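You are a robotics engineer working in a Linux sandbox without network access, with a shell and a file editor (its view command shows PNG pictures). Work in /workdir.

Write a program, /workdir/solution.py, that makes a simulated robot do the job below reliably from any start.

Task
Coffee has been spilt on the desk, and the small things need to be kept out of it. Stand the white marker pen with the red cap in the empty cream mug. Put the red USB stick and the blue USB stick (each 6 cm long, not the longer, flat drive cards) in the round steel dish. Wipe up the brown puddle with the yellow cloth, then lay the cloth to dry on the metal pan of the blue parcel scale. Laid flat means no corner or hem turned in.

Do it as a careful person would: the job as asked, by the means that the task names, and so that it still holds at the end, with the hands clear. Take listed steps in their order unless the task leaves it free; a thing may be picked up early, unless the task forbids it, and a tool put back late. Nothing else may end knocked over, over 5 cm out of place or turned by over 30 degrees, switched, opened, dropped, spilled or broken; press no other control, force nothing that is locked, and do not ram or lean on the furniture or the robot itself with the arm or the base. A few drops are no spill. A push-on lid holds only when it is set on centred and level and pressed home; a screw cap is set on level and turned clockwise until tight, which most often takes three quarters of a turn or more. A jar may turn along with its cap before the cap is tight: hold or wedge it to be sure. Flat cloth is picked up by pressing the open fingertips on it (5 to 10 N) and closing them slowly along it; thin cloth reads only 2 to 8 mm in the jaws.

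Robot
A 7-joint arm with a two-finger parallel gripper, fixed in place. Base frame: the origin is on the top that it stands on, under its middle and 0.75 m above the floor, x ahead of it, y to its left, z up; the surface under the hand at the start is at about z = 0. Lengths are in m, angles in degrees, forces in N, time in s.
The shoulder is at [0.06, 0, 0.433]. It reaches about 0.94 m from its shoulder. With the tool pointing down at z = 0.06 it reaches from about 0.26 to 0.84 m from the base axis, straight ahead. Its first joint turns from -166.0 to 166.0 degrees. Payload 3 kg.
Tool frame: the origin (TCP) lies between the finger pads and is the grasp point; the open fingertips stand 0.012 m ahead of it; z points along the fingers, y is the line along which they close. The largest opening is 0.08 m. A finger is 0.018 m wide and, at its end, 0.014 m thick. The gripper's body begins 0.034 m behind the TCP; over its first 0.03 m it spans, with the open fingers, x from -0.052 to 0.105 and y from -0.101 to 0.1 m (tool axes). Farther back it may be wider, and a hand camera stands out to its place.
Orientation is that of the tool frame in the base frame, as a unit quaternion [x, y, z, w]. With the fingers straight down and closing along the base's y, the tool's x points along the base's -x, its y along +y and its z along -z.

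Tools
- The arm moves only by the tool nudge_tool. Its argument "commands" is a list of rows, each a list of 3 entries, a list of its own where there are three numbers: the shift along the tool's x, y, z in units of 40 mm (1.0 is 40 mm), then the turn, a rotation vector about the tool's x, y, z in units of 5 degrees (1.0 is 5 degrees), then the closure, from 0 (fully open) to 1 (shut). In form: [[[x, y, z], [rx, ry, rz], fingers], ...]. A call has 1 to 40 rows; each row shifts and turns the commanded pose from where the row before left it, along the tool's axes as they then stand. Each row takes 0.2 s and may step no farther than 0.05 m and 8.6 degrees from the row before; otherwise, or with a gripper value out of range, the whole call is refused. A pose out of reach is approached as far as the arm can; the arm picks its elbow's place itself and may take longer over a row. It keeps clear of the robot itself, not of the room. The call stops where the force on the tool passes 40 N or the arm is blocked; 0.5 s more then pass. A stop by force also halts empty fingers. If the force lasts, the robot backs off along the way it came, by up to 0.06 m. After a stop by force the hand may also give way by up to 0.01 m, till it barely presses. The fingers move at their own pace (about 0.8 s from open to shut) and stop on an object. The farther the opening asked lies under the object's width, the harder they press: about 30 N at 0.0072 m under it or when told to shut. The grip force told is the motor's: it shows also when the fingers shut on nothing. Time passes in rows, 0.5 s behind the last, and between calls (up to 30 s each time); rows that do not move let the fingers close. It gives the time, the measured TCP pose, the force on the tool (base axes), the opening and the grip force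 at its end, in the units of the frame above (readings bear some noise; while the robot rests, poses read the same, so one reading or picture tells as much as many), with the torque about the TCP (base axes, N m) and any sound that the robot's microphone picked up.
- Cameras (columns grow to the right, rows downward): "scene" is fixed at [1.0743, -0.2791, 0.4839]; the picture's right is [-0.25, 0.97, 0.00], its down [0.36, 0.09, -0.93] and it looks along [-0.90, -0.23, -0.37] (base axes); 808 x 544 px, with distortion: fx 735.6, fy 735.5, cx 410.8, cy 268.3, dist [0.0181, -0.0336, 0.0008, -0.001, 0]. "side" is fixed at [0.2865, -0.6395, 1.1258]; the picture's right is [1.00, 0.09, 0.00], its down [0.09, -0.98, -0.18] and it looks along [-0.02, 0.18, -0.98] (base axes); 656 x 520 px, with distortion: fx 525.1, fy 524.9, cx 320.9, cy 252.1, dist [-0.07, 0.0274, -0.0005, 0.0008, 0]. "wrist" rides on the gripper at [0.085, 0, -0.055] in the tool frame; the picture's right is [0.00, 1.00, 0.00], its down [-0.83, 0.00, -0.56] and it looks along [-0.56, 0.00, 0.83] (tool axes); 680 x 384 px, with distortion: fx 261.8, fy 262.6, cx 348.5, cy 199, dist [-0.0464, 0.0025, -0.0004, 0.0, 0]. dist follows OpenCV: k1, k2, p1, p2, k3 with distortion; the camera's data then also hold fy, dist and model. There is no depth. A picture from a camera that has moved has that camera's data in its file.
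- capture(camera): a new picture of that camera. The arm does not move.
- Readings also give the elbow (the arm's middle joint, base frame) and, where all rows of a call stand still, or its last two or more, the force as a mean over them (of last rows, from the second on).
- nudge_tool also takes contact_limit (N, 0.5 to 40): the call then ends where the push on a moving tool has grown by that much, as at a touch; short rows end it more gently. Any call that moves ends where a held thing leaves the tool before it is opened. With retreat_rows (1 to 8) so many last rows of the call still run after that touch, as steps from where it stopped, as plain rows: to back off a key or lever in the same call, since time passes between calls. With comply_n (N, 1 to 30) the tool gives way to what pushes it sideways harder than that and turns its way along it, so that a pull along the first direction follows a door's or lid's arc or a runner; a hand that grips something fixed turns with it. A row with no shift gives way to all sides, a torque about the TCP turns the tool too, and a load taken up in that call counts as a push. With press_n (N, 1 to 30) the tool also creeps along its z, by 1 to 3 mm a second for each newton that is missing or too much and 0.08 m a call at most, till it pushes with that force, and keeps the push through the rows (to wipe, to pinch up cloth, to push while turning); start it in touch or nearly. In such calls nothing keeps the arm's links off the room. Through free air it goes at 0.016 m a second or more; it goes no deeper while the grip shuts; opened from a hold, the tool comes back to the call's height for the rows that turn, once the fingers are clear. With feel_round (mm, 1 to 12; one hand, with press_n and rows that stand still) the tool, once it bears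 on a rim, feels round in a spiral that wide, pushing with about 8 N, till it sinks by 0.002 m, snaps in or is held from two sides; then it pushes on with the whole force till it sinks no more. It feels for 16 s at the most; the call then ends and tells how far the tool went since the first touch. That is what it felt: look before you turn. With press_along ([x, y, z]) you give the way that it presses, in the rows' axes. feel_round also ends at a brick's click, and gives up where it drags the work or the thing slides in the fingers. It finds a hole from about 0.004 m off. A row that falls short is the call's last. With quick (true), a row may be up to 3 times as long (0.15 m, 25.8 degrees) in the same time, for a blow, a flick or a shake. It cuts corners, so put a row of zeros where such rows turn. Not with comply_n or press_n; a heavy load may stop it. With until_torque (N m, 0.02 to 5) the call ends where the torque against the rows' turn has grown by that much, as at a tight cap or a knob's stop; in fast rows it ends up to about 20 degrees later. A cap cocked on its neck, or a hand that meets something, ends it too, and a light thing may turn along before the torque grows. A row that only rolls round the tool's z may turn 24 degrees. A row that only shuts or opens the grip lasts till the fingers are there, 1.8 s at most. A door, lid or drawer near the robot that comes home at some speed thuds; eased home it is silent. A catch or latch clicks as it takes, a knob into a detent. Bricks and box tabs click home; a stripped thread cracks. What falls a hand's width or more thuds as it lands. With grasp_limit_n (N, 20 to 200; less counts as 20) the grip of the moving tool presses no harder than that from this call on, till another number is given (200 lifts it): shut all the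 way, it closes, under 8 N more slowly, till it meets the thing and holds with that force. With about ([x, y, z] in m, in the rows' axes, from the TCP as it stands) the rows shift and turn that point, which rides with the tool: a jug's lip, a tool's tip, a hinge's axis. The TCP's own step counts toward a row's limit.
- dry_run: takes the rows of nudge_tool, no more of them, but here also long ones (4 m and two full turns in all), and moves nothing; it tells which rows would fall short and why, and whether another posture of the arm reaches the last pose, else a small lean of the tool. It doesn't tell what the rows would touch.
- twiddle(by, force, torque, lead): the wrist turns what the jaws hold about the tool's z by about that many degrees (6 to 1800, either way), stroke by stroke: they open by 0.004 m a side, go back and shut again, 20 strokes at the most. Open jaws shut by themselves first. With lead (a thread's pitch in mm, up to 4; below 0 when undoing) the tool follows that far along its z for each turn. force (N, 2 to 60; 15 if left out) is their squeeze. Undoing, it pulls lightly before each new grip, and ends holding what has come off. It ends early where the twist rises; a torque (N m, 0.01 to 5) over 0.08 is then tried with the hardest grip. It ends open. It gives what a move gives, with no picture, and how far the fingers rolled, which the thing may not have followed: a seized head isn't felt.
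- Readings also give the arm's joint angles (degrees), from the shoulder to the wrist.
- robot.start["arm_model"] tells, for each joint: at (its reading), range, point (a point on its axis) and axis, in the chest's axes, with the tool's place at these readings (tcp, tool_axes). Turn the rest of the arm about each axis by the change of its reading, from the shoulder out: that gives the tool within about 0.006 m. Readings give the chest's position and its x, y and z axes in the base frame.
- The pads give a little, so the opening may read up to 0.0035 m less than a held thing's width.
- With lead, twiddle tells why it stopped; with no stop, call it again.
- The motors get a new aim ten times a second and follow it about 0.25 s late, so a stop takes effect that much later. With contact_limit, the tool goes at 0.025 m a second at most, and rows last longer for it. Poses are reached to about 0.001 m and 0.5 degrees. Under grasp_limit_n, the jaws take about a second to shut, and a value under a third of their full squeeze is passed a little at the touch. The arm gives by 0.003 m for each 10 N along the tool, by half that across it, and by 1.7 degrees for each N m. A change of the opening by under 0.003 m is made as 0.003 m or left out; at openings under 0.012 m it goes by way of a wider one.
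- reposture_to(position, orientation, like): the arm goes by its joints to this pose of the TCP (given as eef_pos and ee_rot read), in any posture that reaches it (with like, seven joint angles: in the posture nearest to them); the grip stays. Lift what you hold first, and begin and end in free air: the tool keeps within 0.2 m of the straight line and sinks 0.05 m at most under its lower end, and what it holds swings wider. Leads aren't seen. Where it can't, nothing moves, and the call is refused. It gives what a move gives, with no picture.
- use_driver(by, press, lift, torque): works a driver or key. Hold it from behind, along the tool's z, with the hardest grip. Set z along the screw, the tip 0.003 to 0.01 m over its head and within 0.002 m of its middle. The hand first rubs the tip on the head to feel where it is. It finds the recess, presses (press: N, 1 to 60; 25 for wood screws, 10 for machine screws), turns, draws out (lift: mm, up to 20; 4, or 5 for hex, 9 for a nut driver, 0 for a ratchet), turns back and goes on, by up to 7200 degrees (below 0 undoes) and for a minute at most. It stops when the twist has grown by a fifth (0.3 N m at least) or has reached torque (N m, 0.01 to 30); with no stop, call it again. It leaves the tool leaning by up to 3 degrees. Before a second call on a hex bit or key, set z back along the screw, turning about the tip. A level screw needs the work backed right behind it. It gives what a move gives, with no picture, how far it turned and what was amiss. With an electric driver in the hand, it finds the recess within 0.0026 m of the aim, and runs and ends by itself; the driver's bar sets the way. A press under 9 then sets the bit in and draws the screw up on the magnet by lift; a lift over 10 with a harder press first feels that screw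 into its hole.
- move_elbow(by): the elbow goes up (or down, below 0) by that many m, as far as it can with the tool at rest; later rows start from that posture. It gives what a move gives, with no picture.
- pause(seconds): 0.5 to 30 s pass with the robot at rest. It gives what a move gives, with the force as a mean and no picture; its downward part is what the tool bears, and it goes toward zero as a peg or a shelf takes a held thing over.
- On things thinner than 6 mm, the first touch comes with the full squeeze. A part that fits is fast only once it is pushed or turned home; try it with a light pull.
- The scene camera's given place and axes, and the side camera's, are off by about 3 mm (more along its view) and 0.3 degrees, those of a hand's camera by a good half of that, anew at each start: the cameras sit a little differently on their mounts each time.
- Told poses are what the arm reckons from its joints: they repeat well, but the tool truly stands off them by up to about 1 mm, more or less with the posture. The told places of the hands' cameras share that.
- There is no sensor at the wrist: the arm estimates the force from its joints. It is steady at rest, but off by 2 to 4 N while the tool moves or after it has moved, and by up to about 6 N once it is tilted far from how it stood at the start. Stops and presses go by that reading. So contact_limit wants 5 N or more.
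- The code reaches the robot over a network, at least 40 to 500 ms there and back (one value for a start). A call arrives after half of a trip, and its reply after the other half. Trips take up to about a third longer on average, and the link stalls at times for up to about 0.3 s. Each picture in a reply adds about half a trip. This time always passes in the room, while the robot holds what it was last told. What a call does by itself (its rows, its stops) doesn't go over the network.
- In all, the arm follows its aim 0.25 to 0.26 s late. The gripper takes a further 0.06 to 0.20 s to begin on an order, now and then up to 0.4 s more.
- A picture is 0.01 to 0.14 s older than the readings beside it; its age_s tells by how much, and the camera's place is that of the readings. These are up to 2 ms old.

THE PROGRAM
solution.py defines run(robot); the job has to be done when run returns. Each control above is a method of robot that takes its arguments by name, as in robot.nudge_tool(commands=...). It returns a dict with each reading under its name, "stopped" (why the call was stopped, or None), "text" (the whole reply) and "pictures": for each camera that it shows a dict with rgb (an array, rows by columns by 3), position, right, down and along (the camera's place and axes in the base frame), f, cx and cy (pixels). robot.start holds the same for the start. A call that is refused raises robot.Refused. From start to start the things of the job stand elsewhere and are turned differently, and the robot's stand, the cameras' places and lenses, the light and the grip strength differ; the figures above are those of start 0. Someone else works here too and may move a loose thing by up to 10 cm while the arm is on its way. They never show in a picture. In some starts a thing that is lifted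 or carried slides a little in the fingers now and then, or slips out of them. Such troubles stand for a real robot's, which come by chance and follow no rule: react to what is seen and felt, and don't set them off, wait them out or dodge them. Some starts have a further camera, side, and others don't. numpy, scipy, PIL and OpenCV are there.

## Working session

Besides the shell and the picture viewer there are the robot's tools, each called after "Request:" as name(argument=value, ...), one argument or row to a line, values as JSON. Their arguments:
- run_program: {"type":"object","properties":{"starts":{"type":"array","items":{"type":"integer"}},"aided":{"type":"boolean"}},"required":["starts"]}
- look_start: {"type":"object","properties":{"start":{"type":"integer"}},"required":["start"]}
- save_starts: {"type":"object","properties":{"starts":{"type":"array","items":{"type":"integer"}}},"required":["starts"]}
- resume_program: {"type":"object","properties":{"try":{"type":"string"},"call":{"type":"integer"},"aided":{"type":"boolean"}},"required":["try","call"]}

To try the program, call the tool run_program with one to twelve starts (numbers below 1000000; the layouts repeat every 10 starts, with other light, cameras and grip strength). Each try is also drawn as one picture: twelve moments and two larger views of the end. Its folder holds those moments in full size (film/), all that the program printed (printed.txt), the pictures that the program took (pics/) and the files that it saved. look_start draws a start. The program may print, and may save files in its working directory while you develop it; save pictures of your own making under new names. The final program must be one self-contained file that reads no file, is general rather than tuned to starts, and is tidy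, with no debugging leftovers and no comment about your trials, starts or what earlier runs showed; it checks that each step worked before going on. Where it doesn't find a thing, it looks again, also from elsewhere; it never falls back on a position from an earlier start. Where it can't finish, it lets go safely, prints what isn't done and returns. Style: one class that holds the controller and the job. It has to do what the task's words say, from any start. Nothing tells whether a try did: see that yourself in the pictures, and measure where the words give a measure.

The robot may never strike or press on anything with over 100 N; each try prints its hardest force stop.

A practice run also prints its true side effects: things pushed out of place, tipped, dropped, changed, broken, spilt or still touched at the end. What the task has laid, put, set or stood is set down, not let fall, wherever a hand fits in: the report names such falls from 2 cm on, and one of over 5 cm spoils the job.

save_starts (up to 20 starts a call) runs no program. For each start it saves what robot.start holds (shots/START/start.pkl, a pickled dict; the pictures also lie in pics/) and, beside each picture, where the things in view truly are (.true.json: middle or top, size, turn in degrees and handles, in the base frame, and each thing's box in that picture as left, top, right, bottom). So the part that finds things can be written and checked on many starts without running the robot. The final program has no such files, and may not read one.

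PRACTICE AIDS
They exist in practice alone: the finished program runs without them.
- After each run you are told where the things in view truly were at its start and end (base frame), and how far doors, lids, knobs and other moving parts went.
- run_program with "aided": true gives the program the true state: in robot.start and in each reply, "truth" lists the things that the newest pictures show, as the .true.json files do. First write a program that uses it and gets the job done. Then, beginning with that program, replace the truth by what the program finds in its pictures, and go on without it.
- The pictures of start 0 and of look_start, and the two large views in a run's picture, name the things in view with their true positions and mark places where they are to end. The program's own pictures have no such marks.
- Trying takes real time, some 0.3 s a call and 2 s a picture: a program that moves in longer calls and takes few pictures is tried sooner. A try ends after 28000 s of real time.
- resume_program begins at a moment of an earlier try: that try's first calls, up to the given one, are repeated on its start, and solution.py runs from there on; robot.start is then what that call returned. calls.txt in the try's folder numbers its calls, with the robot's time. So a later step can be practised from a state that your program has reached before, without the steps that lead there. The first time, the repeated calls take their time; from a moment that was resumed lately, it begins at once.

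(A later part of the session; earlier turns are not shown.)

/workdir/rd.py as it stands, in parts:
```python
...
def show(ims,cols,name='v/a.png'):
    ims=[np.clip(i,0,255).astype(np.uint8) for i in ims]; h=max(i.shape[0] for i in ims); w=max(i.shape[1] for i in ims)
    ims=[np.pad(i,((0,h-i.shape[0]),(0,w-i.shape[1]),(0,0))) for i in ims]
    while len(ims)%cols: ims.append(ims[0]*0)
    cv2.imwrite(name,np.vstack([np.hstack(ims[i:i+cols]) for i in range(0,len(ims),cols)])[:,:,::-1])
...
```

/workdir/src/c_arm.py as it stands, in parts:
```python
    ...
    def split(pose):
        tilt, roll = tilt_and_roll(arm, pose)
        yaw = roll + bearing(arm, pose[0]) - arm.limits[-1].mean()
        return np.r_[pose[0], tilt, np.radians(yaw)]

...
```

```bash
cd /workdir && cp solution.py sol_v2.py && rm -rf src_v7 && cp -r src src_v7; ls runs | tail -3; ls runs/019_start60 | head; du -sh runs; df -h /workdir | tail -1; cat pw.py
```

```text
023_start87
023_start88
023_start89
calls.txt
film
film.png
pics
printed.txt
solution.py
5.5G	runs
/dev/vda        252G  7.4G   74G  10% /
# puddle before/after: pw.py globs
import glob,re,sys
from rd import *
import solution as S
ims=[]
for d in sorted(sum([glob.glob('runs/'+a) for a in sys.argv[1:]],[])):
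    L=open(d+'/log.txt').read().split('\n'); C=caps(d[5:])
    c=np.array(eval(re.search(r'centre=(\[.*?\])',[l for l in L if '= find_puddle' in l][0])[1]))/1000
    I=[k for k,l in enumerate(L) if '= stains_at' in l]
    for i in (I[0],I[-1]):
        ks=[int(re.search(r'cap(\d+)',l)[1]) for l in L[:i] if ' cap' in l][-2:-1]
        im,_=S.top_view(dev(C,ks)[0],S.square(c,.08,.0008),0); im=np.ascontiguousarray(255*(np.clip(im,0,255)/255)**.6).astype(np.uint8)
        cv2.putText(im,d[-2:]+' %d'%len(I),(2,12),0,.45,(0,255,0)); ims.append(im)
show(ims,8)
```

Request:
run_program(
  starts=[200,201,202,203,204,205,206,207,208,209],
)

```text
start 200: the program ran to its end; ended at 371 s after 277 calls; force stops 0; side effects: none; picture: runs/024_start200/film.png
truly, at the start (base frame, m): marker pen middle [0.156, -0.171, 0.009], turned -15.0 degrees; mug top [0.262, -0.445, 0.007], turned -135.0 degrees; usb stick middle [0.235, -0.576, 0.005], turned -125.0 degrees; dish top [0.156, -0.367, 0.014], turned -138.0 degrees; usb stick middle [0.115, -0.699, 0.005], turned -168.0 degrees; yellow microfibre cloth middle [0.456, -0.46, 0.003], its own corners [[0.57, -0.452, 0.003], [0.451, -0.35, 0.006], [0.346, -0.467, 0.003], [0.465, -0.569, 0.005]], 100% lying open; parcel scale pan top [0.317, -0.687, 0.032], turned 135.0 degrees; spare heat sink middle [-0.014, -0.509, 0.016], turned 135.0 degrees; steel parts dish middle [0.156, -0.367, 0.021], turned -138.0 degrees; paste pot lid middle [-0.099, -0.41, 0.023], turned 135.0 degrees; returned memory module middle [0.049, -0.311, 0.002], turned 149.0 degrees; mug middle [0.249, -0.458, 0.048], turned -135.0 degrees; thermal paste pot middle [-0.099, -0.41, 0.012], turned 135.0 degrees; spray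 head middle [-0.028, -0.693, 0.124], slid to 0.0 (shut 0.0, open 0.005); rescue disc middle [-0.177, -0.488, 0.063], turned 135.0 degrees; spare memory module middle [-0.011, -0.279, 0.002], turned 116.0 degrees
truly, at the end (base frame, m): marker pen middle [0.249, -0.433, 0.073], turned 144.0 degrees; mug top [0.262, -0.445, 0.007], turned -135.0 degrees; usb stick middle [0.135, -0.352, 0.019], turned -150.0 degrees; dish top [0.156, -0.367, 0.014], turned -138.0 degrees; usb stick middle [0.158, -0.39, 0.019], turned -165.0 degrees; yellow microfibre cloth middle [0.314, -0.689, 0.035], its own corners [[0.315, -0.576, 0.035], [0.203, -0.685, 0.037], [0.312, -0.797, 0.035], [0.423, -0.688, 0.036]], 100% lying open; parcel scale pan top [0.317, -0.687, 0.032], turned 135.0 degrees; scale pan middle [0.316, -0.688, 0.03], slid to -0.0 (shut 0.0, open 0.004); parcel scale middle [0.332, -0.672, 0.011], turned 135.0 degrees; scale tare key middle [0.346, -0.57, 0.024], slid to -0.0 (shut 0.0, open 0.002); mug middle [0.249, -0.458, 0.048], turned -135.0 degrees; bud pot lid middle [0.202, -0.937, 0.081], turned 135.0 degrees; cotton bud middle [0.212, -0.923, 0.04], turned -38.0 degrees; cotton bud middle [0.199, -0.92, 0.04], turned 7.0 degrees; cotton bud middle [0.219, -0.935, 0.04], turned -83.0 degrees; cotton bud middle [0.188, -0.926, 0.04], turned 52.0 degrees
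truly, parts that move: spray head slides from 0 (shut) to 5 (open) mm: 0 at the start, 0 to 0 on the way, 0 at the end; scale tare key slides from 0 (shut) to 2 (open) mm: -0 at the start, -0 to -0 on the way, -0 at the end; scale pan slides from 0 (shut) to 4 (open) mm: -0 at the start, -0 to 0.4 on the way, -0 at the end; top pedestal drawer slides from 0 (shut) to 455 (open) mm: 0 at the start, 0 to 0 on the way, 0 at the end
The job is done.

start 201: the program ran to its end; ended at 314 s after 266 calls; force stops 0; side effects: none; picture: runs/024_start201/film.png
truly, at the start (base frame, m): marker pen middle [0.274, 0.112, 0.009], turned 3.0 degrees; mug top [0.542, -0.151, 0.007], turned 165.0 degrees; usb stick middle [0.499, -0.253, 0.005], turned 152.0 degrees; dish top [0.37, -0.21, 0.014], turned 180.0 degrees; usb stick middle [0.552, -0.404, 0.005], turned 13.0 degrees; yellow microfibre cloth middle [0.648, -0.003, 0.003], its own corners [[0.723, 0.083, 0.003], [0.566, 0.071, 0.006], [0.575, -0.085, 0.003], [0.732, -0.074, 0.005]], 100% lying open; parcel scale pan top [0.71, -0.262, 0.032], turned 180.0 degrees; mug middle [0.525, -0.146, 0.048], turned 165.0 degrees; scale tare key middle [0.648, -0.158, 0.024], slid to -0.0 (shut 0.0, open 0.002); steel parts dish middle [0.37, -0.21, 0.021], turned 180.0 degrees; returned memory module middle [0.255, -0.185, 0.002], turned -166.0 degrees; parcel scale middle [0.71, -0.24, 0.011], turned 180.0 degrees; scale pan middle [0.71, -0.262, 0.03], slid to -0.0 (shut 0.0, open 0.004); spare memory module middle [0.19, -0.205, 0.002], turned 161.0 degrees; spare heat sink middle [0.35, -0.37, 0.016], turned -180.0 degrees
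truly, at the end (base frame, m): marker pen middle [0.551, -0.135, 0.073], turned 59.0 degrees; mug top [0.542, -0.151, 0.007], turned 165.0 degrees; usb stick middle [0.35, -0.218, 0.019], turned 120.0 degrees; dish top [0.37, -0.21, 0.014], turned 180.0 degrees; usb stick middle [0.385, -0.193, 0.019], turned -30.0 degrees; yellow microfibre cloth middle [0.71, -0.262, 0.035], its own corners [[0.632, -0.18, 0.035], [0.63, -0.337, 0.037], [0.786, -0.339, 0.035], [0.786, -0.182, 0.036]], 100% lying open; parcel scale pan top [0.71, -0.262, 0.032], turned 180.0 degrees; scale pan middle [0.71, -0.262, 0.03], slid to -0.0 (shut 0.0, open 0.004); parcel scale middle [0.71, -0.24, 0.011], turned 180.0 degrees; scale tare key middle [0.648, -0.158, 0.024], slid to -0.0 (shut 0.0, open 0.002); mug middle [0.525, -0.146, 0.048], turned 165.0 degrees; bud pot lid middle [0.805, -0.52, 0.081], turned -180.0 degrees; cotton bud middle [0.803, -0.503, 0.04], turned 7.0 degrees; cotton bud middle [0.791, -0.509, 0.04], turned 52.0 degrees; cotton bud middle [0.816, -0.506, 0.04], turned -38.0 degrees; cotton bud middle [0.788, -0.522, 0.04], turned 97.0 degrees
truly, parts that move: scale tare key slides from 0 (shut) to 2 (open) mm: -0 at the start, -0 to -0 on the way, -0 at the end; scale pan slides from 0 (shut) to 4 (open) mm: -0 at the start, -0 to 0.5 on the way, -0 at the end; spray head slides from 0 (shut) to 5 (open) mm: 0 at the start, 0 to 0 on the way, 0 at the end
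The job is done.

start 202: the program ran to its end; ended at 315 s after 264 calls; force stops 0; side effects: none; picture: runs/024_start202/film.png
truly, at the start (base frame, m): marker pen middle [0.25, 0.299, 0.009], turned -33.0 degrees; mug top [0.41, 0.226, 0.007], turned -45.0 degrees; usb stick middle [0.27, 0.157, 0.005], turned -156.0 degrees; dish top [0.375, 0.078, 0.014], turned -135.0 degrees; usb stick middle [0.556, 0.008, 0.005], turned -2.0 degrees; yellow microfibre cloth middle [0.425, 0.42, 0.003], its own corners [[0.417, 0.535, 0.003], [0.315, 0.415, 0.006], [0.432, 0.311, 0.003], [0.534, 0.43, 0.005]], 100% lying open; parcel scale pan top [0.652, 0.281, 0.032], turned -135.0 degrees; mug middle [0.423, 0.214, 0.048], turned -45.0 degrees; scale tare key middle [0.535, 0.311, 0.024], slid to -0.0 (shut 0.0, open 0.002); steel parts dish middle [0.375, 0.078, 0.021], turned -135.0 degrees; scale pan middle [0.652, 0.281, 0.03], slid to -0.0 (shut 0.0, open 0.004); parcel scale middle [0.636, 0.297, 0.011], turned -135.0 degrees; spare heat sink middle [0.474, -0.049, 0.016], turned -135.0 degrees; spray head middle [0.658, -0.064, 0.124], slid to 0.0 (shut 0.0, open 0.005); returned memory module middle [0.276, 0.014, 0.002], turned -121.0 degrees; screen cleaner middle [0.658, -0.064, 0.056], turned -135.0 degrees
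truly, at the end (base frame, m): marker pen middle [0.41, 0.227, 0.075], turned -125.0 degrees; mug top [0.41, 0.226, 0.007], turned -45.0 degrees; usb stick middle [0.361, 0.098, 0.019], turned -165.0 degrees; dish top [0.375, 0.078, 0.014], turned -135.0 degrees; usb stick middle [0.386, 0.052, 0.019], turned -15.0 degrees; yellow microfibre cloth middle [0.651, 0.28, 0.035], its own corners [[0.539, 0.285, 0.035], [0.645, 0.17, 0.037], [0.759, 0.276, 0.035], [0.652, 0.39, 0.036]], 100% lying open; parcel scale pan top [0.652, 0.281, 0.032], turned -135.0 degrees; scale pan middle [0.652, 0.281, 0.03], slid to -0.0 (shut 0.0, open 0.004); parcel scale middle [0.636, 0.297, 0.011], turned -135.0 degrees; scale tare key middle [0.535, 0.311, 0.024], slid to -0.0 (shut 0.0, open 0.002); mug middle [0.423, 0.214, 0.048], turned -45.0 degrees; bud pot lid middle [0.902, 0.166, 0.081], turned -135.0 degrees; cotton bud middle [0.888, 0.177, 0.04], turned 52.0 degrees; cotton bud middle [0.884, 0.164, 0.04], turned 97.0 degrees; cotton bud middle [0.9, 0.183, 0.04], turned 7.0 degrees; cotton bud middle [0.891, 0.153, 0.04], turned 142.0 degrees
truly, parts that move: scale tare key slides from 0 (shut) to 2 (open) mm: -0 at the start, -0 to -0 on the way, -0 at the end; scale pan slides from 0 (shut) to 4 (open) mm: -0 at the start, -0 to 0.5 on the way, -0 at the end; spray head slides from 0 (shut) to 5 (open) mm: 0 at the start, 0 to 0 on the way, 0 at the end; top pedestal drawer slides from 0 (shut) to 455 (open) mm: 0 at the start, 0 to 0 on the way, 0 at the end
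The job is done.

start 203: the program ran to its end; ended at 323 s after 287 calls; force stops 0; side effects: none; picture: runs/024_start203/film.png
truly, at the start (base frame, m): marker pen middle [0.198, 0.267, 0.009], turned -111.0 degrees; mug top [0.389, 0.211, 0.007], turned -146.0 degrees; usb stick middle [0.595, 0.235, 0.005], turned 157.0 degrees; dish top [0.484, 0.091, 0.014], turned 45.0 degrees; usb stick middle [0.657, 0.12, 0.005], turned -89.0 degrees; yellow microfibre cloth middle [0.496, 0.42, 0.003], its own corners [[0.488, 0.535, 0.003], [0.385, 0.415, 0.006], [0.502, 0.311, 0.003], [0.605, 0.43, 0.005]], 100% lying open; parcel scale pan top [0.723, 0.281, 0.032], turned -135.0 degrees; mug middle [0.374, 0.201, 0.048], turned -146.0 degrees; scale tare key middle [0.605, 0.311, 0.024], slid to -0.0 (shut 0.0, open 0.002); steel parts dish middle [0.484, 0.091, 0.021], turned 45.0 degrees; returned memory module middle [0.346, 0.014, 0.002], turned -121.0 degrees; parcel scale middle [0.707, 0.297, 0.011], turned -135.0 degrees; scale pan middle [0.723, 0.281, 0.03], slid to -0.0 (shut 0.0, open 0.004); spare memory module middle [0.315, -0.046, 0.002], turned -154.0 degrees; spare heat sink middle [0.544, -0.049, 0.016], turned -135.0 degrees
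truly, at the end (base frame, m): marker pen middle [0.388, 0.209, 0.075], turned -165.0 degrees; mug top [0.389, 0.211, 0.007], turned -146.0 degrees; usb stick middle [0.502, 0.072, 0.019], turned -105.0 degrees; dish top [0.484, 0.091, 0.014], turned 45.0 degrees; usb stick middle [0.466, 0.093, 0.019], turned -105.0 degrees; yellow microfibre cloth middle [0.725, 0.28, 0.035], its own corners [[0.611, 0.281, 0.035], [0.722, 0.17, 0.037], [0.833, 0.279, 0.035], [0.721, 0.389, 0.037]], 100% lying open; parcel scale pan top [0.723, 0.281, 0.032], turned -135.0 degrees; scale pan middle [0.723, 0.281, 0.03], slid to -0.0 (shut 0.0, open 0.004); parcel scale middle [0.707, 0.297, 0.011], turned -135.0 degrees; scale tare key middle [0.605, 0.311, 0.024], slid to -0.0 (shut 0.0, open 0.002); bud pot lid middle [0.972, 0.166, 0.081], turned -135.0 degrees; cotton bud middle [0.959, 0.177, 0.04], turned 52.0 degrees; cotton bud middle [0.955, 0.164, 0.04], turned 97.0 degrees; cotton bud middle [0.97, 0.183, 0.04], turned 7.0 degrees; cotton bud middle [0.962, 0.153, 0.04], turned 142.0 degrees; cotton bud middle [0.983, 0.18, 0.04], turned -38.0 degrees
truly, parts that move: scale tare key slides from 0 (shut) to 2 (open) mm: -0 at the start, -0 to -0 on the way, -0 at the end; scale pan slides from 0 (shut) to 4 (open) mm: -0 at the start, -0 to 0.6 on the way, -0 at the end; spray head slides from 0 (shut) to 5 (open) mm: 0 at the start, 0 to 0 on the way, 0 at the end; top pedestal drawer slides from 0 (shut) to 455 (open) mm: 0 at the start, 0 to 0 on the way, 0 at the end
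Trouble: the blue stick slipped out of the fingers.
The job is done.

start 204: the program ran to its end; ended at 404 s after 283 calls; force stops 0; side effects: none; picture: runs/024_start204/film.png
truly, at the start (base frame, m): marker pen middle [0.264, 0.051, 0.009], turned 5.0 degrees; mug top [0.48, 0.089, 0.007], turned 157.0 degrees; usb stick middle [0.492, -0.216, 0.005], turned -140.0 degrees; dish top [0.37, -0.21, 0.014], turned 180.0 degrees; usb stick middle [0.725, -0.416, 0.005], turned -104.0 degrees; yellow microfibre cloth middle [0.648, -0.004, 0.003], its own corners [[0.723, 0.083, 0.003], [0.566, 0.071, 0.006], [0.575, -0.086, 0.003], [0.732, -0.074, 0.005]], 100% lying open; parcel scale pan top [0.71, -0.262, 0.032], turned 180.0 degrees; mug middle [0.464, 0.096, 0.048], turned 157.0 degrees; scale tare key middle [0.648, -0.158, 0.024], slid to -0.0 (shut 0.0, open 0.002); steel parts dish middle [0.37, -0.21, 0.021], turned 180.0 degrees
truly, at the end (base frame, m): marker pen middle [0.468, 0.102, 0.073], turned 142.0 degrees; mug top [0.48, 0.089, 0.007], turned 157.0 degrees; usb stick middle [0.383, -0.187, 0.019], turned 120.0 degrees; dish top [0.37, -0.21, 0.014], turned 180.0 degrees; usb stick middle [0.353, -0.23, 0.019], turned -75.0 degrees; yellow microfibre cloth middle [0.71, -0.263, 0.035], its own corners [[0.632, -0.18, 0.035], [0.628, -0.337, 0.037], [0.783, -0.343, 0.035], [0.787, -0.186, 0.036]], 100% lying open; parcel scale pan top [0.71, -0.262, 0.032], turned 180.0 degrees; scale pan middle [0.71, -0.263, 0.03], slid to -0.0 (shut 0.0, open 0.004); parcel scale middle [0.71, -0.24, 0.011], turned 180.0 degrees; scale tare key middle [0.648, -0.158, 0.024], slid to -0.0 (shut 0.0, open 0.002); bud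 pot lid middle [0.805, -0.52, 0.081], turned 180.0 degrees; cotton bud middle [0.803, -0.503, 0.04], turned 7.0 degrees; cotton bud middle [0.791, -0.51, 0.04], turned 52.0 degrees; cotton bud middle [0.816, -0.507, 0.04], turned -38.0 degrees; cotton bud middle [0.788, -0.522, 0.04], turned 97.0 degrees; cotton bud middle [0.822, -0.518, 0.04], turned -83.0 degrees
truly, parts that move: scale tare key slides from 0 (shut) to 2 (open) mm: -0 at the start, -0 to -0 on the way, -0 at the end; scale pan slides from 0 (shut) to 4 (open) mm: -0 at the start, -0 to 0.5 on the way, -0 at the end; spray head slides from 0 (shut) to 5 (open) mm: 0 at the start, 0 to 0 on the way, 0 at the end; top pedestal drawer slides from 0 (shut) to 455 (open) mm: 0 at the start, 0 to 0 on the way, 0 at the end
Trouble: the red stick is not where it was.
The job is done.

start 205: the program ran to its end; ended at 442 s after 336 calls; force stops 0; side effects: none; picture: runs/024_start205/film.png
truly, at the start (base frame, m): marker pen middle [0.266, 0.177, 0.009], turned -171.0 degrees; mug top [0.514, 0.121, 0.007], turned -45.0 degrees; usb stick middle [0.366, 0.156, 0.005], turned -141.0 degrees; dish top [0.41, 0.043, 0.014], turned -135.0 degrees; usb stick middle [0.724, -0.006, 0.005], turned -111.0 degrees; yellow microfibre cloth middle [0.46, 0.385, 0.003], its own corners [[0.452, 0.499, 0.003], [0.35, 0.38, 0.006], [0.467, 0.276, 0.003], [0.569, 0.395, 0.005]], 100% lying open; parcel scale pan top [0.687, 0.246, 0.032], turned -135.0 degrees; scale tare key middle [0.57, 0.276, 0.024], slid to -0.0 (shut 0.0, open 0.002); mug middle [0.527, 0.108, 0.048], turned -45.0 degrees
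truly, at the end (base frame, m): marker pen middle [0.528, 0.131, 0.072], turned -153.0 degrees; mug top [0.514, 0.121, 0.007], turned -45.0 degrees; usb stick middle [0.429, 0.028, 0.019], turned -105.0 degrees; dish top [0.41, 0.042, 0.014], turned -135.0 degrees; usb stick middle [0.392, 0.037, 0.019], turned -90.0 degrees; yellow microfibre cloth middle [0.686, 0.243, 0.035], its own corners [[0.573, 0.248, 0.035], [0.68, 0.133, 0.036], [0.795, 0.24, 0.035], [0.683, 0.351, 0.037]], 100% lying open; parcel scale pan top [0.687, 0.246, 0.032], turned -135.0 degrees; scale pan middle [0.688, 0.246, 0.03], slid to -0.0 (shut 0.0, open 0.004); parcel scale middle [0.672, 0.262, 0.011], turned -135.0 degrees; scale tare key middle [0.57, 0.276, 0.024], slid to -0.0 (shut 0.0, open 0.002); mug middle [0.527, 0.108, 0.048], turned -45.0 degrees; bud pot lid middle [0.937, 0.131, 0.081], turned -135.0 degrees; cotton bud middle [0.923, 0.142, 0.04], turned 52.0 degrees; cotton bud middle [0.92, 0.129, 0.04], turned 97.0 degrees; cotton bud middle [0.935, 0.148, 0.04], turned 7.0 degrees; cotton bud middle [0.926, 0.117, 0.04], turned 142.0 degrees
truly, parts that move: scale tare key slides from 0 (shut) to 2 (open) mm: -0 at the start, -0 to -0 on the way, -0 at the end; scale pan slides from 0 (shut) to 4 (open) mm: -0 at the start, -0 to 0.4 on the way, -0 at the end; spray head slides from 0 (shut) to 5 (open) mm: 0 at the start, 0 to 0 on the way, 0 at the end; top pedestal drawer slides from 0 (shut) to 455 (open) mm: 0 at the start, 0 to 0 on the way, 0 at the end
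Trouble: the marker slipped out of the fingers.
The job is done.

start 206: the program ran to its end; ended at 404 s after 278 calls; force stops 0; side effects: none; picture: runs/024_start206/film.png
truly, at the start (base frame, m): marker pen middle [0.209, 0.242, 0.009], turned 84.0 degrees; mug top [0.41, 0.226, 0.007], turned -45.0 degrees; usb stick middle [0.51, 0.131, 0.005], turned -87.0 degrees; dish top [0.375, 0.078, 0.014], turned -135.0 degrees; usb stick middle [0.716, 0.067, 0.005], turned 4.0 degrees; yellow microfibre cloth middle [0.425, 0.42, 0.003], its own corners [[0.417, 0.535, 0.003], [0.315, 0.415, 0.006], [0.432, 0.311, 0.003], [0.534, 0.43, 0.005]], 100% lying open; parcel scale pan top [0.652, 0.281, 0.032], turned -135.0 degrees; spray head middle [0.658, -0.064, 0.124], slid to 0.0 (shut 0.0, open 0.005); spare heat sink middle [0.474, -0.049, 0.016], turned -135.0 degrees; rescue disc middle [0.452, -0.212, 0.063], turned -135.0 degrees; pen pot middle [0.587, -0.148, 0.049], turned -135.0 degrees; backup disc middle [0.472, -0.232, 0.063], turned -135.0 degrees; green precision screwdriver middle [0.585, -0.176, 0.068], turned 175.0 degrees; red precision screwdriver middle [0.614, -0.153, 0.068], turned -100.0 degrees; paste pot lid middle [0.375, -0.134, 0.023], turned -135.0 degrees; drivers disc middle [0.492, -0.251, 0.063], turned -135.0 degrees
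truly, at the end (base frame, m): marker pen middle [0.399, 0.212, 0.073], turned -121.0 degrees; mug top [0.41, 0.226, 0.007], turned -45.0 degrees; usb stick middle [0.392, 0.062, 0.019], turned -106.0 degrees; dish top [0.375, 0.078, 0.014], turned -135.0 degrees; usb stick middle [0.356, 0.089, 0.019], turned 45.0 degrees; yellow microfibre cloth middle [0.652, 0.279, 0.035], its own corners [[0.539, 0.279, 0.035], [0.649, 0.169, 0.037], [0.76, 0.279, 0.035], [0.648, 0.389, 0.037]], 100% lying open; parcel scale pan top [0.652, 0.281, 0.032], turned -135.0 degrees; scale pan middle [0.652, 0.281, 0.03], slid to -0.0 (shut 0.0, open 0.004); parcel scale middle [0.636, 0.297, 0.011], turned -135.0 degrees; scale tare key middle [0.535, 0.311, 0.024], slid to -0.0 (shut 0.0, open 0.002); mug middle [0.423, 0.214, 0.048], turned -45.0 degrees; bud pot lid middle [0.902, 0.166, 0.081], turned -135.0 degrees; cotton bud middle [0.888, 0.177, 0.04], turned 52.0 degrees; cotton bud middle [0.884, 0.164, 0.04], turned 97.0 degrees; cotton bud middle [0.9, 0.183, 0.04], turned 7.0 degrees; cotton bud middle [0.891, 0.153, 0.04], turned 142.0 degrees
truly, parts that move: spray head slides from 0 (shut) to 5 (open) mm: 0 at the start, 0 to 0 on the way, 0 at the end; scale tare key slides from 0 (shut) to 2 (open) mm: -0 at the start, -0 to -0 on the way, -0 at the end; scale pan slides from 0 (shut) to 4 (open) mm: -0 at the start, -0 to 0.5 on the way, -0 at the end
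The job is done.

start 207: the program ran to its end; ended at 424 s after 288 calls; force stops 0; side effects: none; picture: runs/024_start207/film.png
truly, at the start (base frame, m): marker pen middle [0.309, 0.302, 0.009], turned 129.0 degrees; mug top [0.467, 0.171, 0.007], turned -40.0 degrees; usb stick middle [0.56, 0.075, 0.005], turned 28.0 degrees; dish top [0.332, 0.106, 0.014], turned 134.0 degrees; usb stick middle [0.792, -0.032, 0.005], turned -98.0 degrees; yellow microfibre cloth middle [0.46, 0.385, 0.003], its own corners [[0.452, 0.499, 0.003], [0.35, 0.38, 0.006], [0.467, 0.276, 0.003], [0.569, 0.395, 0.005]], 100% lying open; parcel scale pan top [0.687, 0.246, 0.032], turned -135.0 degrees; mug middle [0.481, 0.159, 0.048], turned -40.0 degrees; scale tare key middle [0.57, 0.276, 0.024], slid to -0.0 (shut 0.0, open 0.002); scale pan middle [0.688, 0.246, 0.03], slid to -0.0 (shut 0.0, open 0.004); parcel scale middle [0.672, 0.262, 0.011], turned -135.0 degrees; steel parts dish middle [0.332, 0.106, 0.021], turned 134.0 degrees; paper note middle [0.769, 0.087, 0.601], its own corners [[0.762, 0.14, 0.6], [0.716, 0.079, 0.6], [0.777, 0.033, 0.6], [0.823, 0.094, 0.6]], 100% lying open; spray head middle [0.693, -0.099, 0.124], slid to 0.0 (shut 0.0, open 0.005); spare heat sink middle [0.509, -0.085, 0.016], turned -135.0 degrees; returned memory module middle [0.311, -0.021, 0.002], turned -121.0 degrees
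truly, at the end (base frame, m): marker pen middle [0.448, 0.167, 0.074], turned -162.0 degrees; mug top [0.467, 0.171, 0.007], turned -40.0 degrees; usb stick middle [0.339, 0.131, 0.019], turned 151.0 degrees; dish top [0.332, 0.106, 0.014], turned 134.0 degrees; usb stick middle [0.324, 0.08, 0.019], turned -59.0 degrees; yellow microfibre cloth middle [0.687, 0.246, 0.035], its own corners [[0.574, 0.246, 0.035], [0.686, 0.136, 0.037], [0.796, 0.247, 0.035], [0.682, 0.354, 0.036]], 100% lying open; parcel scale pan top [0.687, 0.246, 0.032], turned -135.0 degrees; scale pan middle [0.688, 0.246, 0.03], slid to -0.0 (shut 0.0, open 0.004); parcel scale middle [0.672, 0.262, 0.011], turned -135.0 degrees; scale tare key middle [0.57, 0.276, 0.024], slid to -0.0 (shut 0.0, open 0.002); mug middle [0.481, 0.159, 0.048], turned -40.0 degrees; bud pot lid middle [0.937, 0.131, 0.081], turned -135.0 degrees; cotton bud middle [0.923, 0.142, 0.04], turned 52.0 degrees; cotton bud middle [0.92, 0.129, 0.04], turned 97.0 degrees; cotton bud middle [0.935, 0.148, 0.04], turned 7.0 degrees; cotton bud middle [0.926, 0.117, 0.04], turned 142.0 degrees
truly, parts that move: scale tare key slides from 0 (shut) to 2 (open) mm: -0 at the start, -0 to -0 on the way, -0 at the end; scale pan slides from 0 (shut) to 4 (open) mm: -0 at the start, -0 to 0.5 on the way, -0 at the end; spray head slides from 0 (shut) to 5 (open) mm: 0 at the start, 0 to 0 on the way, 0 at the end
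Trouble: the fingers did not get the red stick.
The job is done.

start 208: the program ran to its end; ended at 343 s after 303 calls; force stops 0; side effects: none; picture: runs/024_start208/film.png
truly, at the start (base frame, m): marker pen middle [0.259, -0.093, 0.009], turned -93.0 degrees; mug top [0.45, -0.18, 0.007], turned -90.0 degrees; usb stick middle [0.513, -0.3, 0.005], turned 27.0 degrees; dish top [0.32, -0.26, 0.014], turned 180.0 degrees; usb stick middle [0.559, -0.541, 0.005], turned 47.0 degrees; yellow microfibre cloth middle [0.598, -0.054, 0.003], its own corners [[0.673, 0.033, 0.003], [0.516, 0.021, 0.006], [0.525, -0.136, 0.003], [0.682, -0.124, 0.005]], 100% lying open; parcel scale pan top [0.66, -0.312, 0.032], turned 180.0 degrees; paste pot lid middle [0.17, -0.41, 0.023], turned 180.0 degrees; rescue disc middle [0.17, -0.52, 0.063], turned 180.0 degrees; blue microfibre cloth middle [0.267, -0.532, 0.603], its own corners [[0.324, -0.479, 0.603], [0.219, -0.479, 0.606], [0.211, -0.583, 0.603], [0.316, -0.583, 0.604]], 100% lying open; thermal paste pot middle [0.17, -0.41, 0.012], turned 180.0 degrees; backup disc middle [0.17, -0.548, 0.063], turned 180.0 degrees; spare memory module middle [0.14, -0.255, 0.002], turned 161.0 degrees; spare heat sink middle [0.3, -0.42, 0.016], turned 180.0 degrees; returned memory module middle [0.205, -0.235, 0.002], turned -166.0 degrees; drivers disc middle [0.17, -0.576, 0.063], turned 180.0 degrees
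truly, at the end (base frame, m): marker pen middle [0.432, -0.181, 0.073], turned 3.0 degrees; mug top [0.45, -0.18, 0.007], turned -90.0 degrees; usb stick middle [0.333, -0.277, 0.019], turned 31.0 degrees; dish top [0.32, -0.26, 0.014], turned 180.0 degrees; usb stick middle [0.318, -0.237, 0.019], turned 60.0 degrees; yellow microfibre cloth middle [0.658, -0.315, 0.035], its own corners [[0.584, -0.229, 0.035], [0.575, -0.386, 0.035], [0.73, -0.396, 0.035], [0.737, -0.239, 0.036]], 100% lying open; parcel scale pan top [0.66, -0.312, 0.032], turned 180.0 degrees; scale pan middle [0.66, -0.313, 0.03], slid to -0.0 (shut 0.0, open 0.004); parcel scale middle [0.66, -0.29, 0.011], turned 180.0 degrees; scale tare key middle [0.598, -0.208, 0.024], slid to -0.0 (shut 0.0, open 0.002); mug middle [0.45, -0.198, 0.048], turned -90.0 degrees; bud pot lid middle [0.755, -0.57, 0.081], turned 180.0 degrees; cotton bud middle [0.753, -0.553, 0.04], turned 7.0 degrees; cotton bud middle [0.741, -0.56, 0.04], turned 52.0 degrees; cotton bud middle [0.766, -0.557, 0.04], turned -38.0 degrees; cotton bud middle [0.738, -0.572, 0.04], turned 97.0 degrees
truly, parts that move: scale tare key slides from 0 (shut) to 2 (open) mm: -0 at the start, -0 to -0 on the way, -0 at the end; scale pan slides from 0 (shut) to 4 (open) mm: -0 at the start, -0 to 0.5 on the way, -0 at the end; spray head slides from 0 (shut) to 5 (open) mm: 0 at the start, 0 to 0 on the way, 0 at the end
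Trouble: the cloth slipped out of the fingers.
The job is done.

start 209: the program ran to its end; ended at 333 s after 280 calls; force stops 0; side effects: none; picture: runs/024_start209/film.png
truly, at the start (base frame, m): marker pen middle [0.344, -0.023, 0.009], turned 107.0 degrees; mug top [0.514, -0.239, 0.007], turned -171.0 degrees; usb stick middle [0.443, -0.386, 0.005], turned 46.0 degrees; dish top [0.32, -0.26, 0.014], turned 180.0 degrees; usb stick middle [0.545, -0.577, 0.005], turned -69.0 degrees; yellow microfibre cloth middle [0.598, -0.054, 0.003], its own corners [[0.673, 0.033, 0.003], [0.516, 0.021, 0.006], [0.525, -0.136, 0.003], [0.682, -0.124, 0.005]], 100% lying open; parcel scale pan top [0.66, -0.312, 0.032], turned 180.0 degrees; paste pot lid middle [0.17, -0.41, 0.023], turned 180.0 degrees; drawer tray middle [0.02, -0.528, 0.618], turned 180.0 degrees; spare memory module middle [0.14, -0.255, 0.002], turned 161.0 degrees; blue microfibre cloth middle [0.267, -0.532, 0.603], its own corners [[0.324, -0.479, 0.603], [0.219, -0.479, 0.606], [0.211, -0.583, 0.603], [0.316, -0.583, 0.604]], 100% lying open; thermal paste pot middle [0.17, -0.41, 0.012], turned 180.0 degrees; rescue disc middle [0.17, -0.52, 0.063], turned 180.0 degrees; returned memory module middle [0.205, -0.235, 0.002], turned -166.0 degrees; paste spreader middle [0.02, -0.275, 0.004], turned 164.0 degrees; memory tester middle [0.0, -0.4, 0.02], turned 180.0 degrees
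truly, at the end (base frame, m): marker pen middle [0.511, -0.256, 0.073], turned 81.0 degrees; mug top [0.514, -0.239, 0.007], turned -171.0 degrees; usb stick middle [0.319, -0.239, 0.019], turned 15.0 degrees; dish top [0.32, -0.26, 0.014], turned 180.0 degrees; usb stick middle [0.331, -0.279, 0.019], turned -136.0 degrees; yellow microfibre cloth middle [0.657, -0.312, 0.035], its own corners [[0.584, -0.227, 0.035], [0.573, -0.383, 0.037], [0.729, -0.393, 0.035], [0.736, -0.236, 0.037]], 100% lying open; parcel scale pan top [0.66, -0.312, 0.032], turned 180.0 degrees; scale pan middle [0.66, -0.313, 0.03], slid to -0.0 (shut 0.0, open 0.004); parcel scale middle [0.66, -0.29, 0.011], turned 180.0 degrees; scale tare key middle [0.598, -0.208, 0.024], slid to -0.0 (shut 0.0, open 0.002); mug middle [0.496, -0.242, 0.048], turned -171.0 degrees; bud pot lid middle [0.755, -0.57, 0.081], turned 180.0 degrees; cotton bud middle [0.753, -0.553, 0.04], turned 7.0 degrees; cotton bud middle [0.741, -0.56, 0.04], turned 52.0 degrees; cotton bud middle [0.766, -0.557, 0.04], turned -38.0 degrees; cotton bud middle [0.738, -0.572, 0.04], turned 97.0 degrees
truly, parts that move: scale tare key slides from 0 (shut) to 2 (open) mm: -0 at the start, -0 to -0 on the way, -0 at the end; scale pan slides from 0 (shut) to 4 (open) mm: -0 at the start, -0 to 0.4 on the way, -0 at the end; spray head slides from 0 (shut) to 5 (open) mm: 0 at the start, 0 to 0 on the way, 0 at the end; top pedestal drawer slides from 0 (shut) to 455 (open) mm: 0 at the start, 0 to 0 on the way, 0 at the end
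The job is done.
```

```bash
cd /workdir; ls runs/024_start200/film runs/024_start200/pics | head -50; cat rd.py; cat geo.py | head -30; cat runs/024_start200/pics/$(ls runs/024_start200/pics | grep json | tail -1)
```

```text
runs/024_start200/film:
00_0s.png
01_12s.png
02_39s.png
03_57s.png
04_85s.png
05_108s.png
06_142s.png
07_170s.png
08_215s.png
09_256s.png
10_320s.png
11_371s.png

runs/024_start200/pics:
000_scene.json
000_scene.png
000_side.json
000_side.png
000_wrist.json
000_wrist.png
001_scene.json
001_scene.png
002_wrist.json
002_wrist.png
003_side.json
003_side.png
006_wrist.json
006_wrist.png
009_wrist.json
009_wrist.png
011_wrist.json
011_wrist.png
014_wrist.json
014_wrist.png
017_wrist.json
017_wrist.png
019_wrist.json
019_wrist.png
023_wrist.json
023_wrist.png
025_wrist.json
025_wrist.png
027_wrist.json
027_wrist.png
031_wrist.json
031_wrist.png
033_wrist.json
033_wrist.png
035_wrist.json
import glob,pickle,numpy as np,cv2,sys
from geo import loadpic
from scipy.spatial.transform import Rotation as Rot
def caps(run):
    "captures of a debug run, with file, pose and truth"
    d=glob.glob(f'runs/{run}')[0]
    C=pickle.load(open(d+'/caps.pkl','rb'))
    F=sorted([f for f in glob.glob(d+'/pics/*.png') if int(f.split('/')[-1].split('_')[0])>0],key=lambda f:int(f.split('/')[-1].split('_')[0]))
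    for c,f in zip(C,F):
        c['file']=f; c['pose']=(np.array(c['eef_pos']),Rot.from_quat(c['ee_rot']).as_matrix())
    return C[:len(F)]
def dev(C,ks):
    import solution as S
    w=[c for c in C if c['cam']=='wrist'][0]; p0=loadpic(w['file']); g=S.grey_gains(p0['rgb']); out=[]
    for k in ks:
        c=C[k]; p=loadpic(c['file'])
        for x in ('position','right','down','along'): p[x]=np.array(p[x])
        p['image']=S.balanced(p['rgb'],g if c['cam']=='wrist' else S.grey_gains(p['rgb'])) if hasattr(S,'balanced') else p['rgb']*g
        p['clear']=~S.finger_mask(p,*c['pose'],c['finger_gap']) if c['cam']=='wrist' else np.ones(p['rgb'].shape[:2],bool)
        p['pose']=c['pose']; p['truth']=c['truth']; p['gap']=c['finger_gap']; out.append(p)
    return out
def show(ims,cols,name='v/a.png'):
    ims=[np.clip(i,0,255).astype(np.uint8) for i in ims]; h=max(i.shape[0] for i in ims); w=max(i.shape[1] for i in ims)
    ims=[np.pad(i,((0,h-i.shape[0]),(0,w-i.shape[1]),(0,0))) for i in ims]
    while len(ims)%cols: ims.append(ims[0]*0)
    cv2.imwrite(name,np.vstack([np.hstack(ims[i:i+cols]) for i in range(0,len(ims),cols)])[:,:,::-1])
if __name__=='__main__':
    # rd.py cols scale run:call,call,a-b ...   (by call number)
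    ims=[]
    for a in sys.argv[3:]:
        run,ns=a.split(':'); C=caps(run)
        for r in ns.split(','):
            lo,hi=map(int,(r.split('-')*2)[:2])
            for c in C:
                if lo<=c['n']<=hi:
                    im=loadpic(c['file'])['rgb']; s=float(sys.argv[2])*384/im.shape[0]; im=cv2.resize(im,None,fx=s,fy=s,interpolation=cv2.INTER_AREA)
                    cv2.putText(im,f"{run}#{c['n']}",(3,12),0,0.45,(0,255,0)); ims.append(im)
    show(ims,int(sys.argv[1]))
import numpy as np,cv2,json,pickle
def loadpic(path):
    p=json.load(open(path.replace('.png','.json'))); p['rgb']=cv2.imread(path)[:,:,::-1].copy(); return p
def project(p,X):
    X=np.asarray(X,float); d=X-np.array(p['position']); z=d@np.array(p['along']); z=np.where(z>1e-3,z,np.nan); x=d@np.array(p['right'])/z; y=d@np.array(p['down'])/z
    k1,k2,p1,p2,k3=p['dist']; r=x*x+y*y; r=np.where(r<4,r,np.nan); g=1+k1*r+k2*r*r+k3*r**3
    return np.stack([p['f']*(x*g+2*p1*x*y+p2*(r+2*x*x))+p['cx'],p['fy']*(y*g+p1*(r+2*y*y)+2*p2*x*y)+p['cy']],-1)
def ortho(p,x0,x1,y0,y1,z=0,res=0.001):
    # picture: right=+x, up=+y
    xs=np.arange(x0,x1,res); ys=np.arange(y1,y0,-res); X,Y=np.meshgrid(xs,ys)
    uv=np.nan_to_num(project(p,np.stack([X,Y,X*0+z],-1)),nan=-9).astype(np.float32)
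    return cv2.remap(p['rgb'],uv[...,0],uv[...,1],cv2.INTER_LINEAR)
def grid(im,x0,x1,y0,y1,res=0.001,d=0.1):
    im=np.ascontiguousarray(im)
    for x in np.arange(np.ceil(x0/d)*d,x1,d):
        for y in np.arange(np.ceil(y0/d)*d,y1,d):
            u,v=int(round((x-x0)/res)),int(round((y1-y)/res)); cv2.drawMarker(im,(u,v),(0,255,0),cv2.MARKER_CROSS,6); cv2.putText(im,'%.1f,%.1f'%(x,y),(u+2,v-3),0,0.3,(0,255,0))
    return im
def save(n,im): cv2.imwrite(n,np.ascontiguousarray(im[:,:,::-1]) if im.ndim==3 else im)
{"position": [0.3333, -0.6227, 0.2816], "right": [0.9374, 0.3482, -0.0034], "down": [0.3235, -0.8673, 0.3786], "along": [0.1288, -0.3559, -0.9256], "f": 261.8, "cx": 348.5, "cy": 199.0, "fy": 262.6, "dist": [-0.0464, 0.0025, -0.0004, 0.0, 0], "model": "radial", "age_s": 0.049}
```

View /workdir/runs/024_start207/film.png

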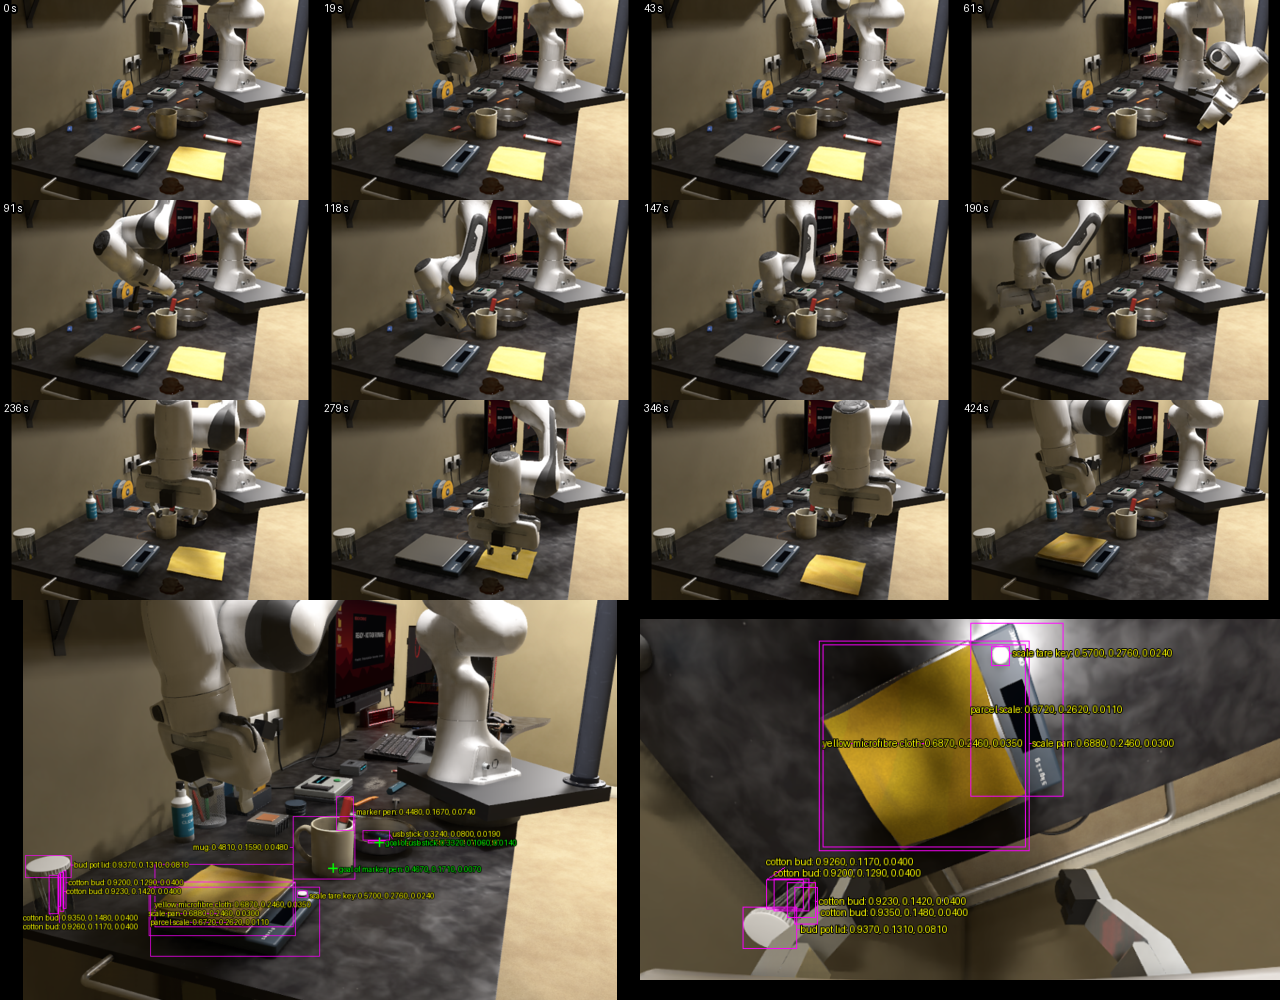

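```bash
cd /workdir && cat > pf.py <<'E'
# first and last film frame (lower part) of runs: pf.py globs
import glob,sys,cv2,numpy as np
from rd import show
ims=[]
for d in sorted(sum([glob.glob('runs/'+a) for a in sys.argv[1:]],[])):
    F=sorted(glob.glob(d+'/film/*.png'))
    for f in (F[0],F[-1]):
        im=cv2.imread(f)[:,:,::-1]; h,w=im.shape[:2]; im=im[int(.45*h):,int(.12*w):int(.88*w)]
        im=cv2.resize(im,(400,200),interpolation=cv2.INTER_AREA); im=np.ascontiguousarray(255*(im/255)**.65).astype(np.uint8)
        cv2.putText(im,d.split('start')[1],(2,14),0,.5,(0,255,0)); ims.append(im)
show(ims,4)
E
python3 pf.py '024_*'
```

```text
(no output)
```

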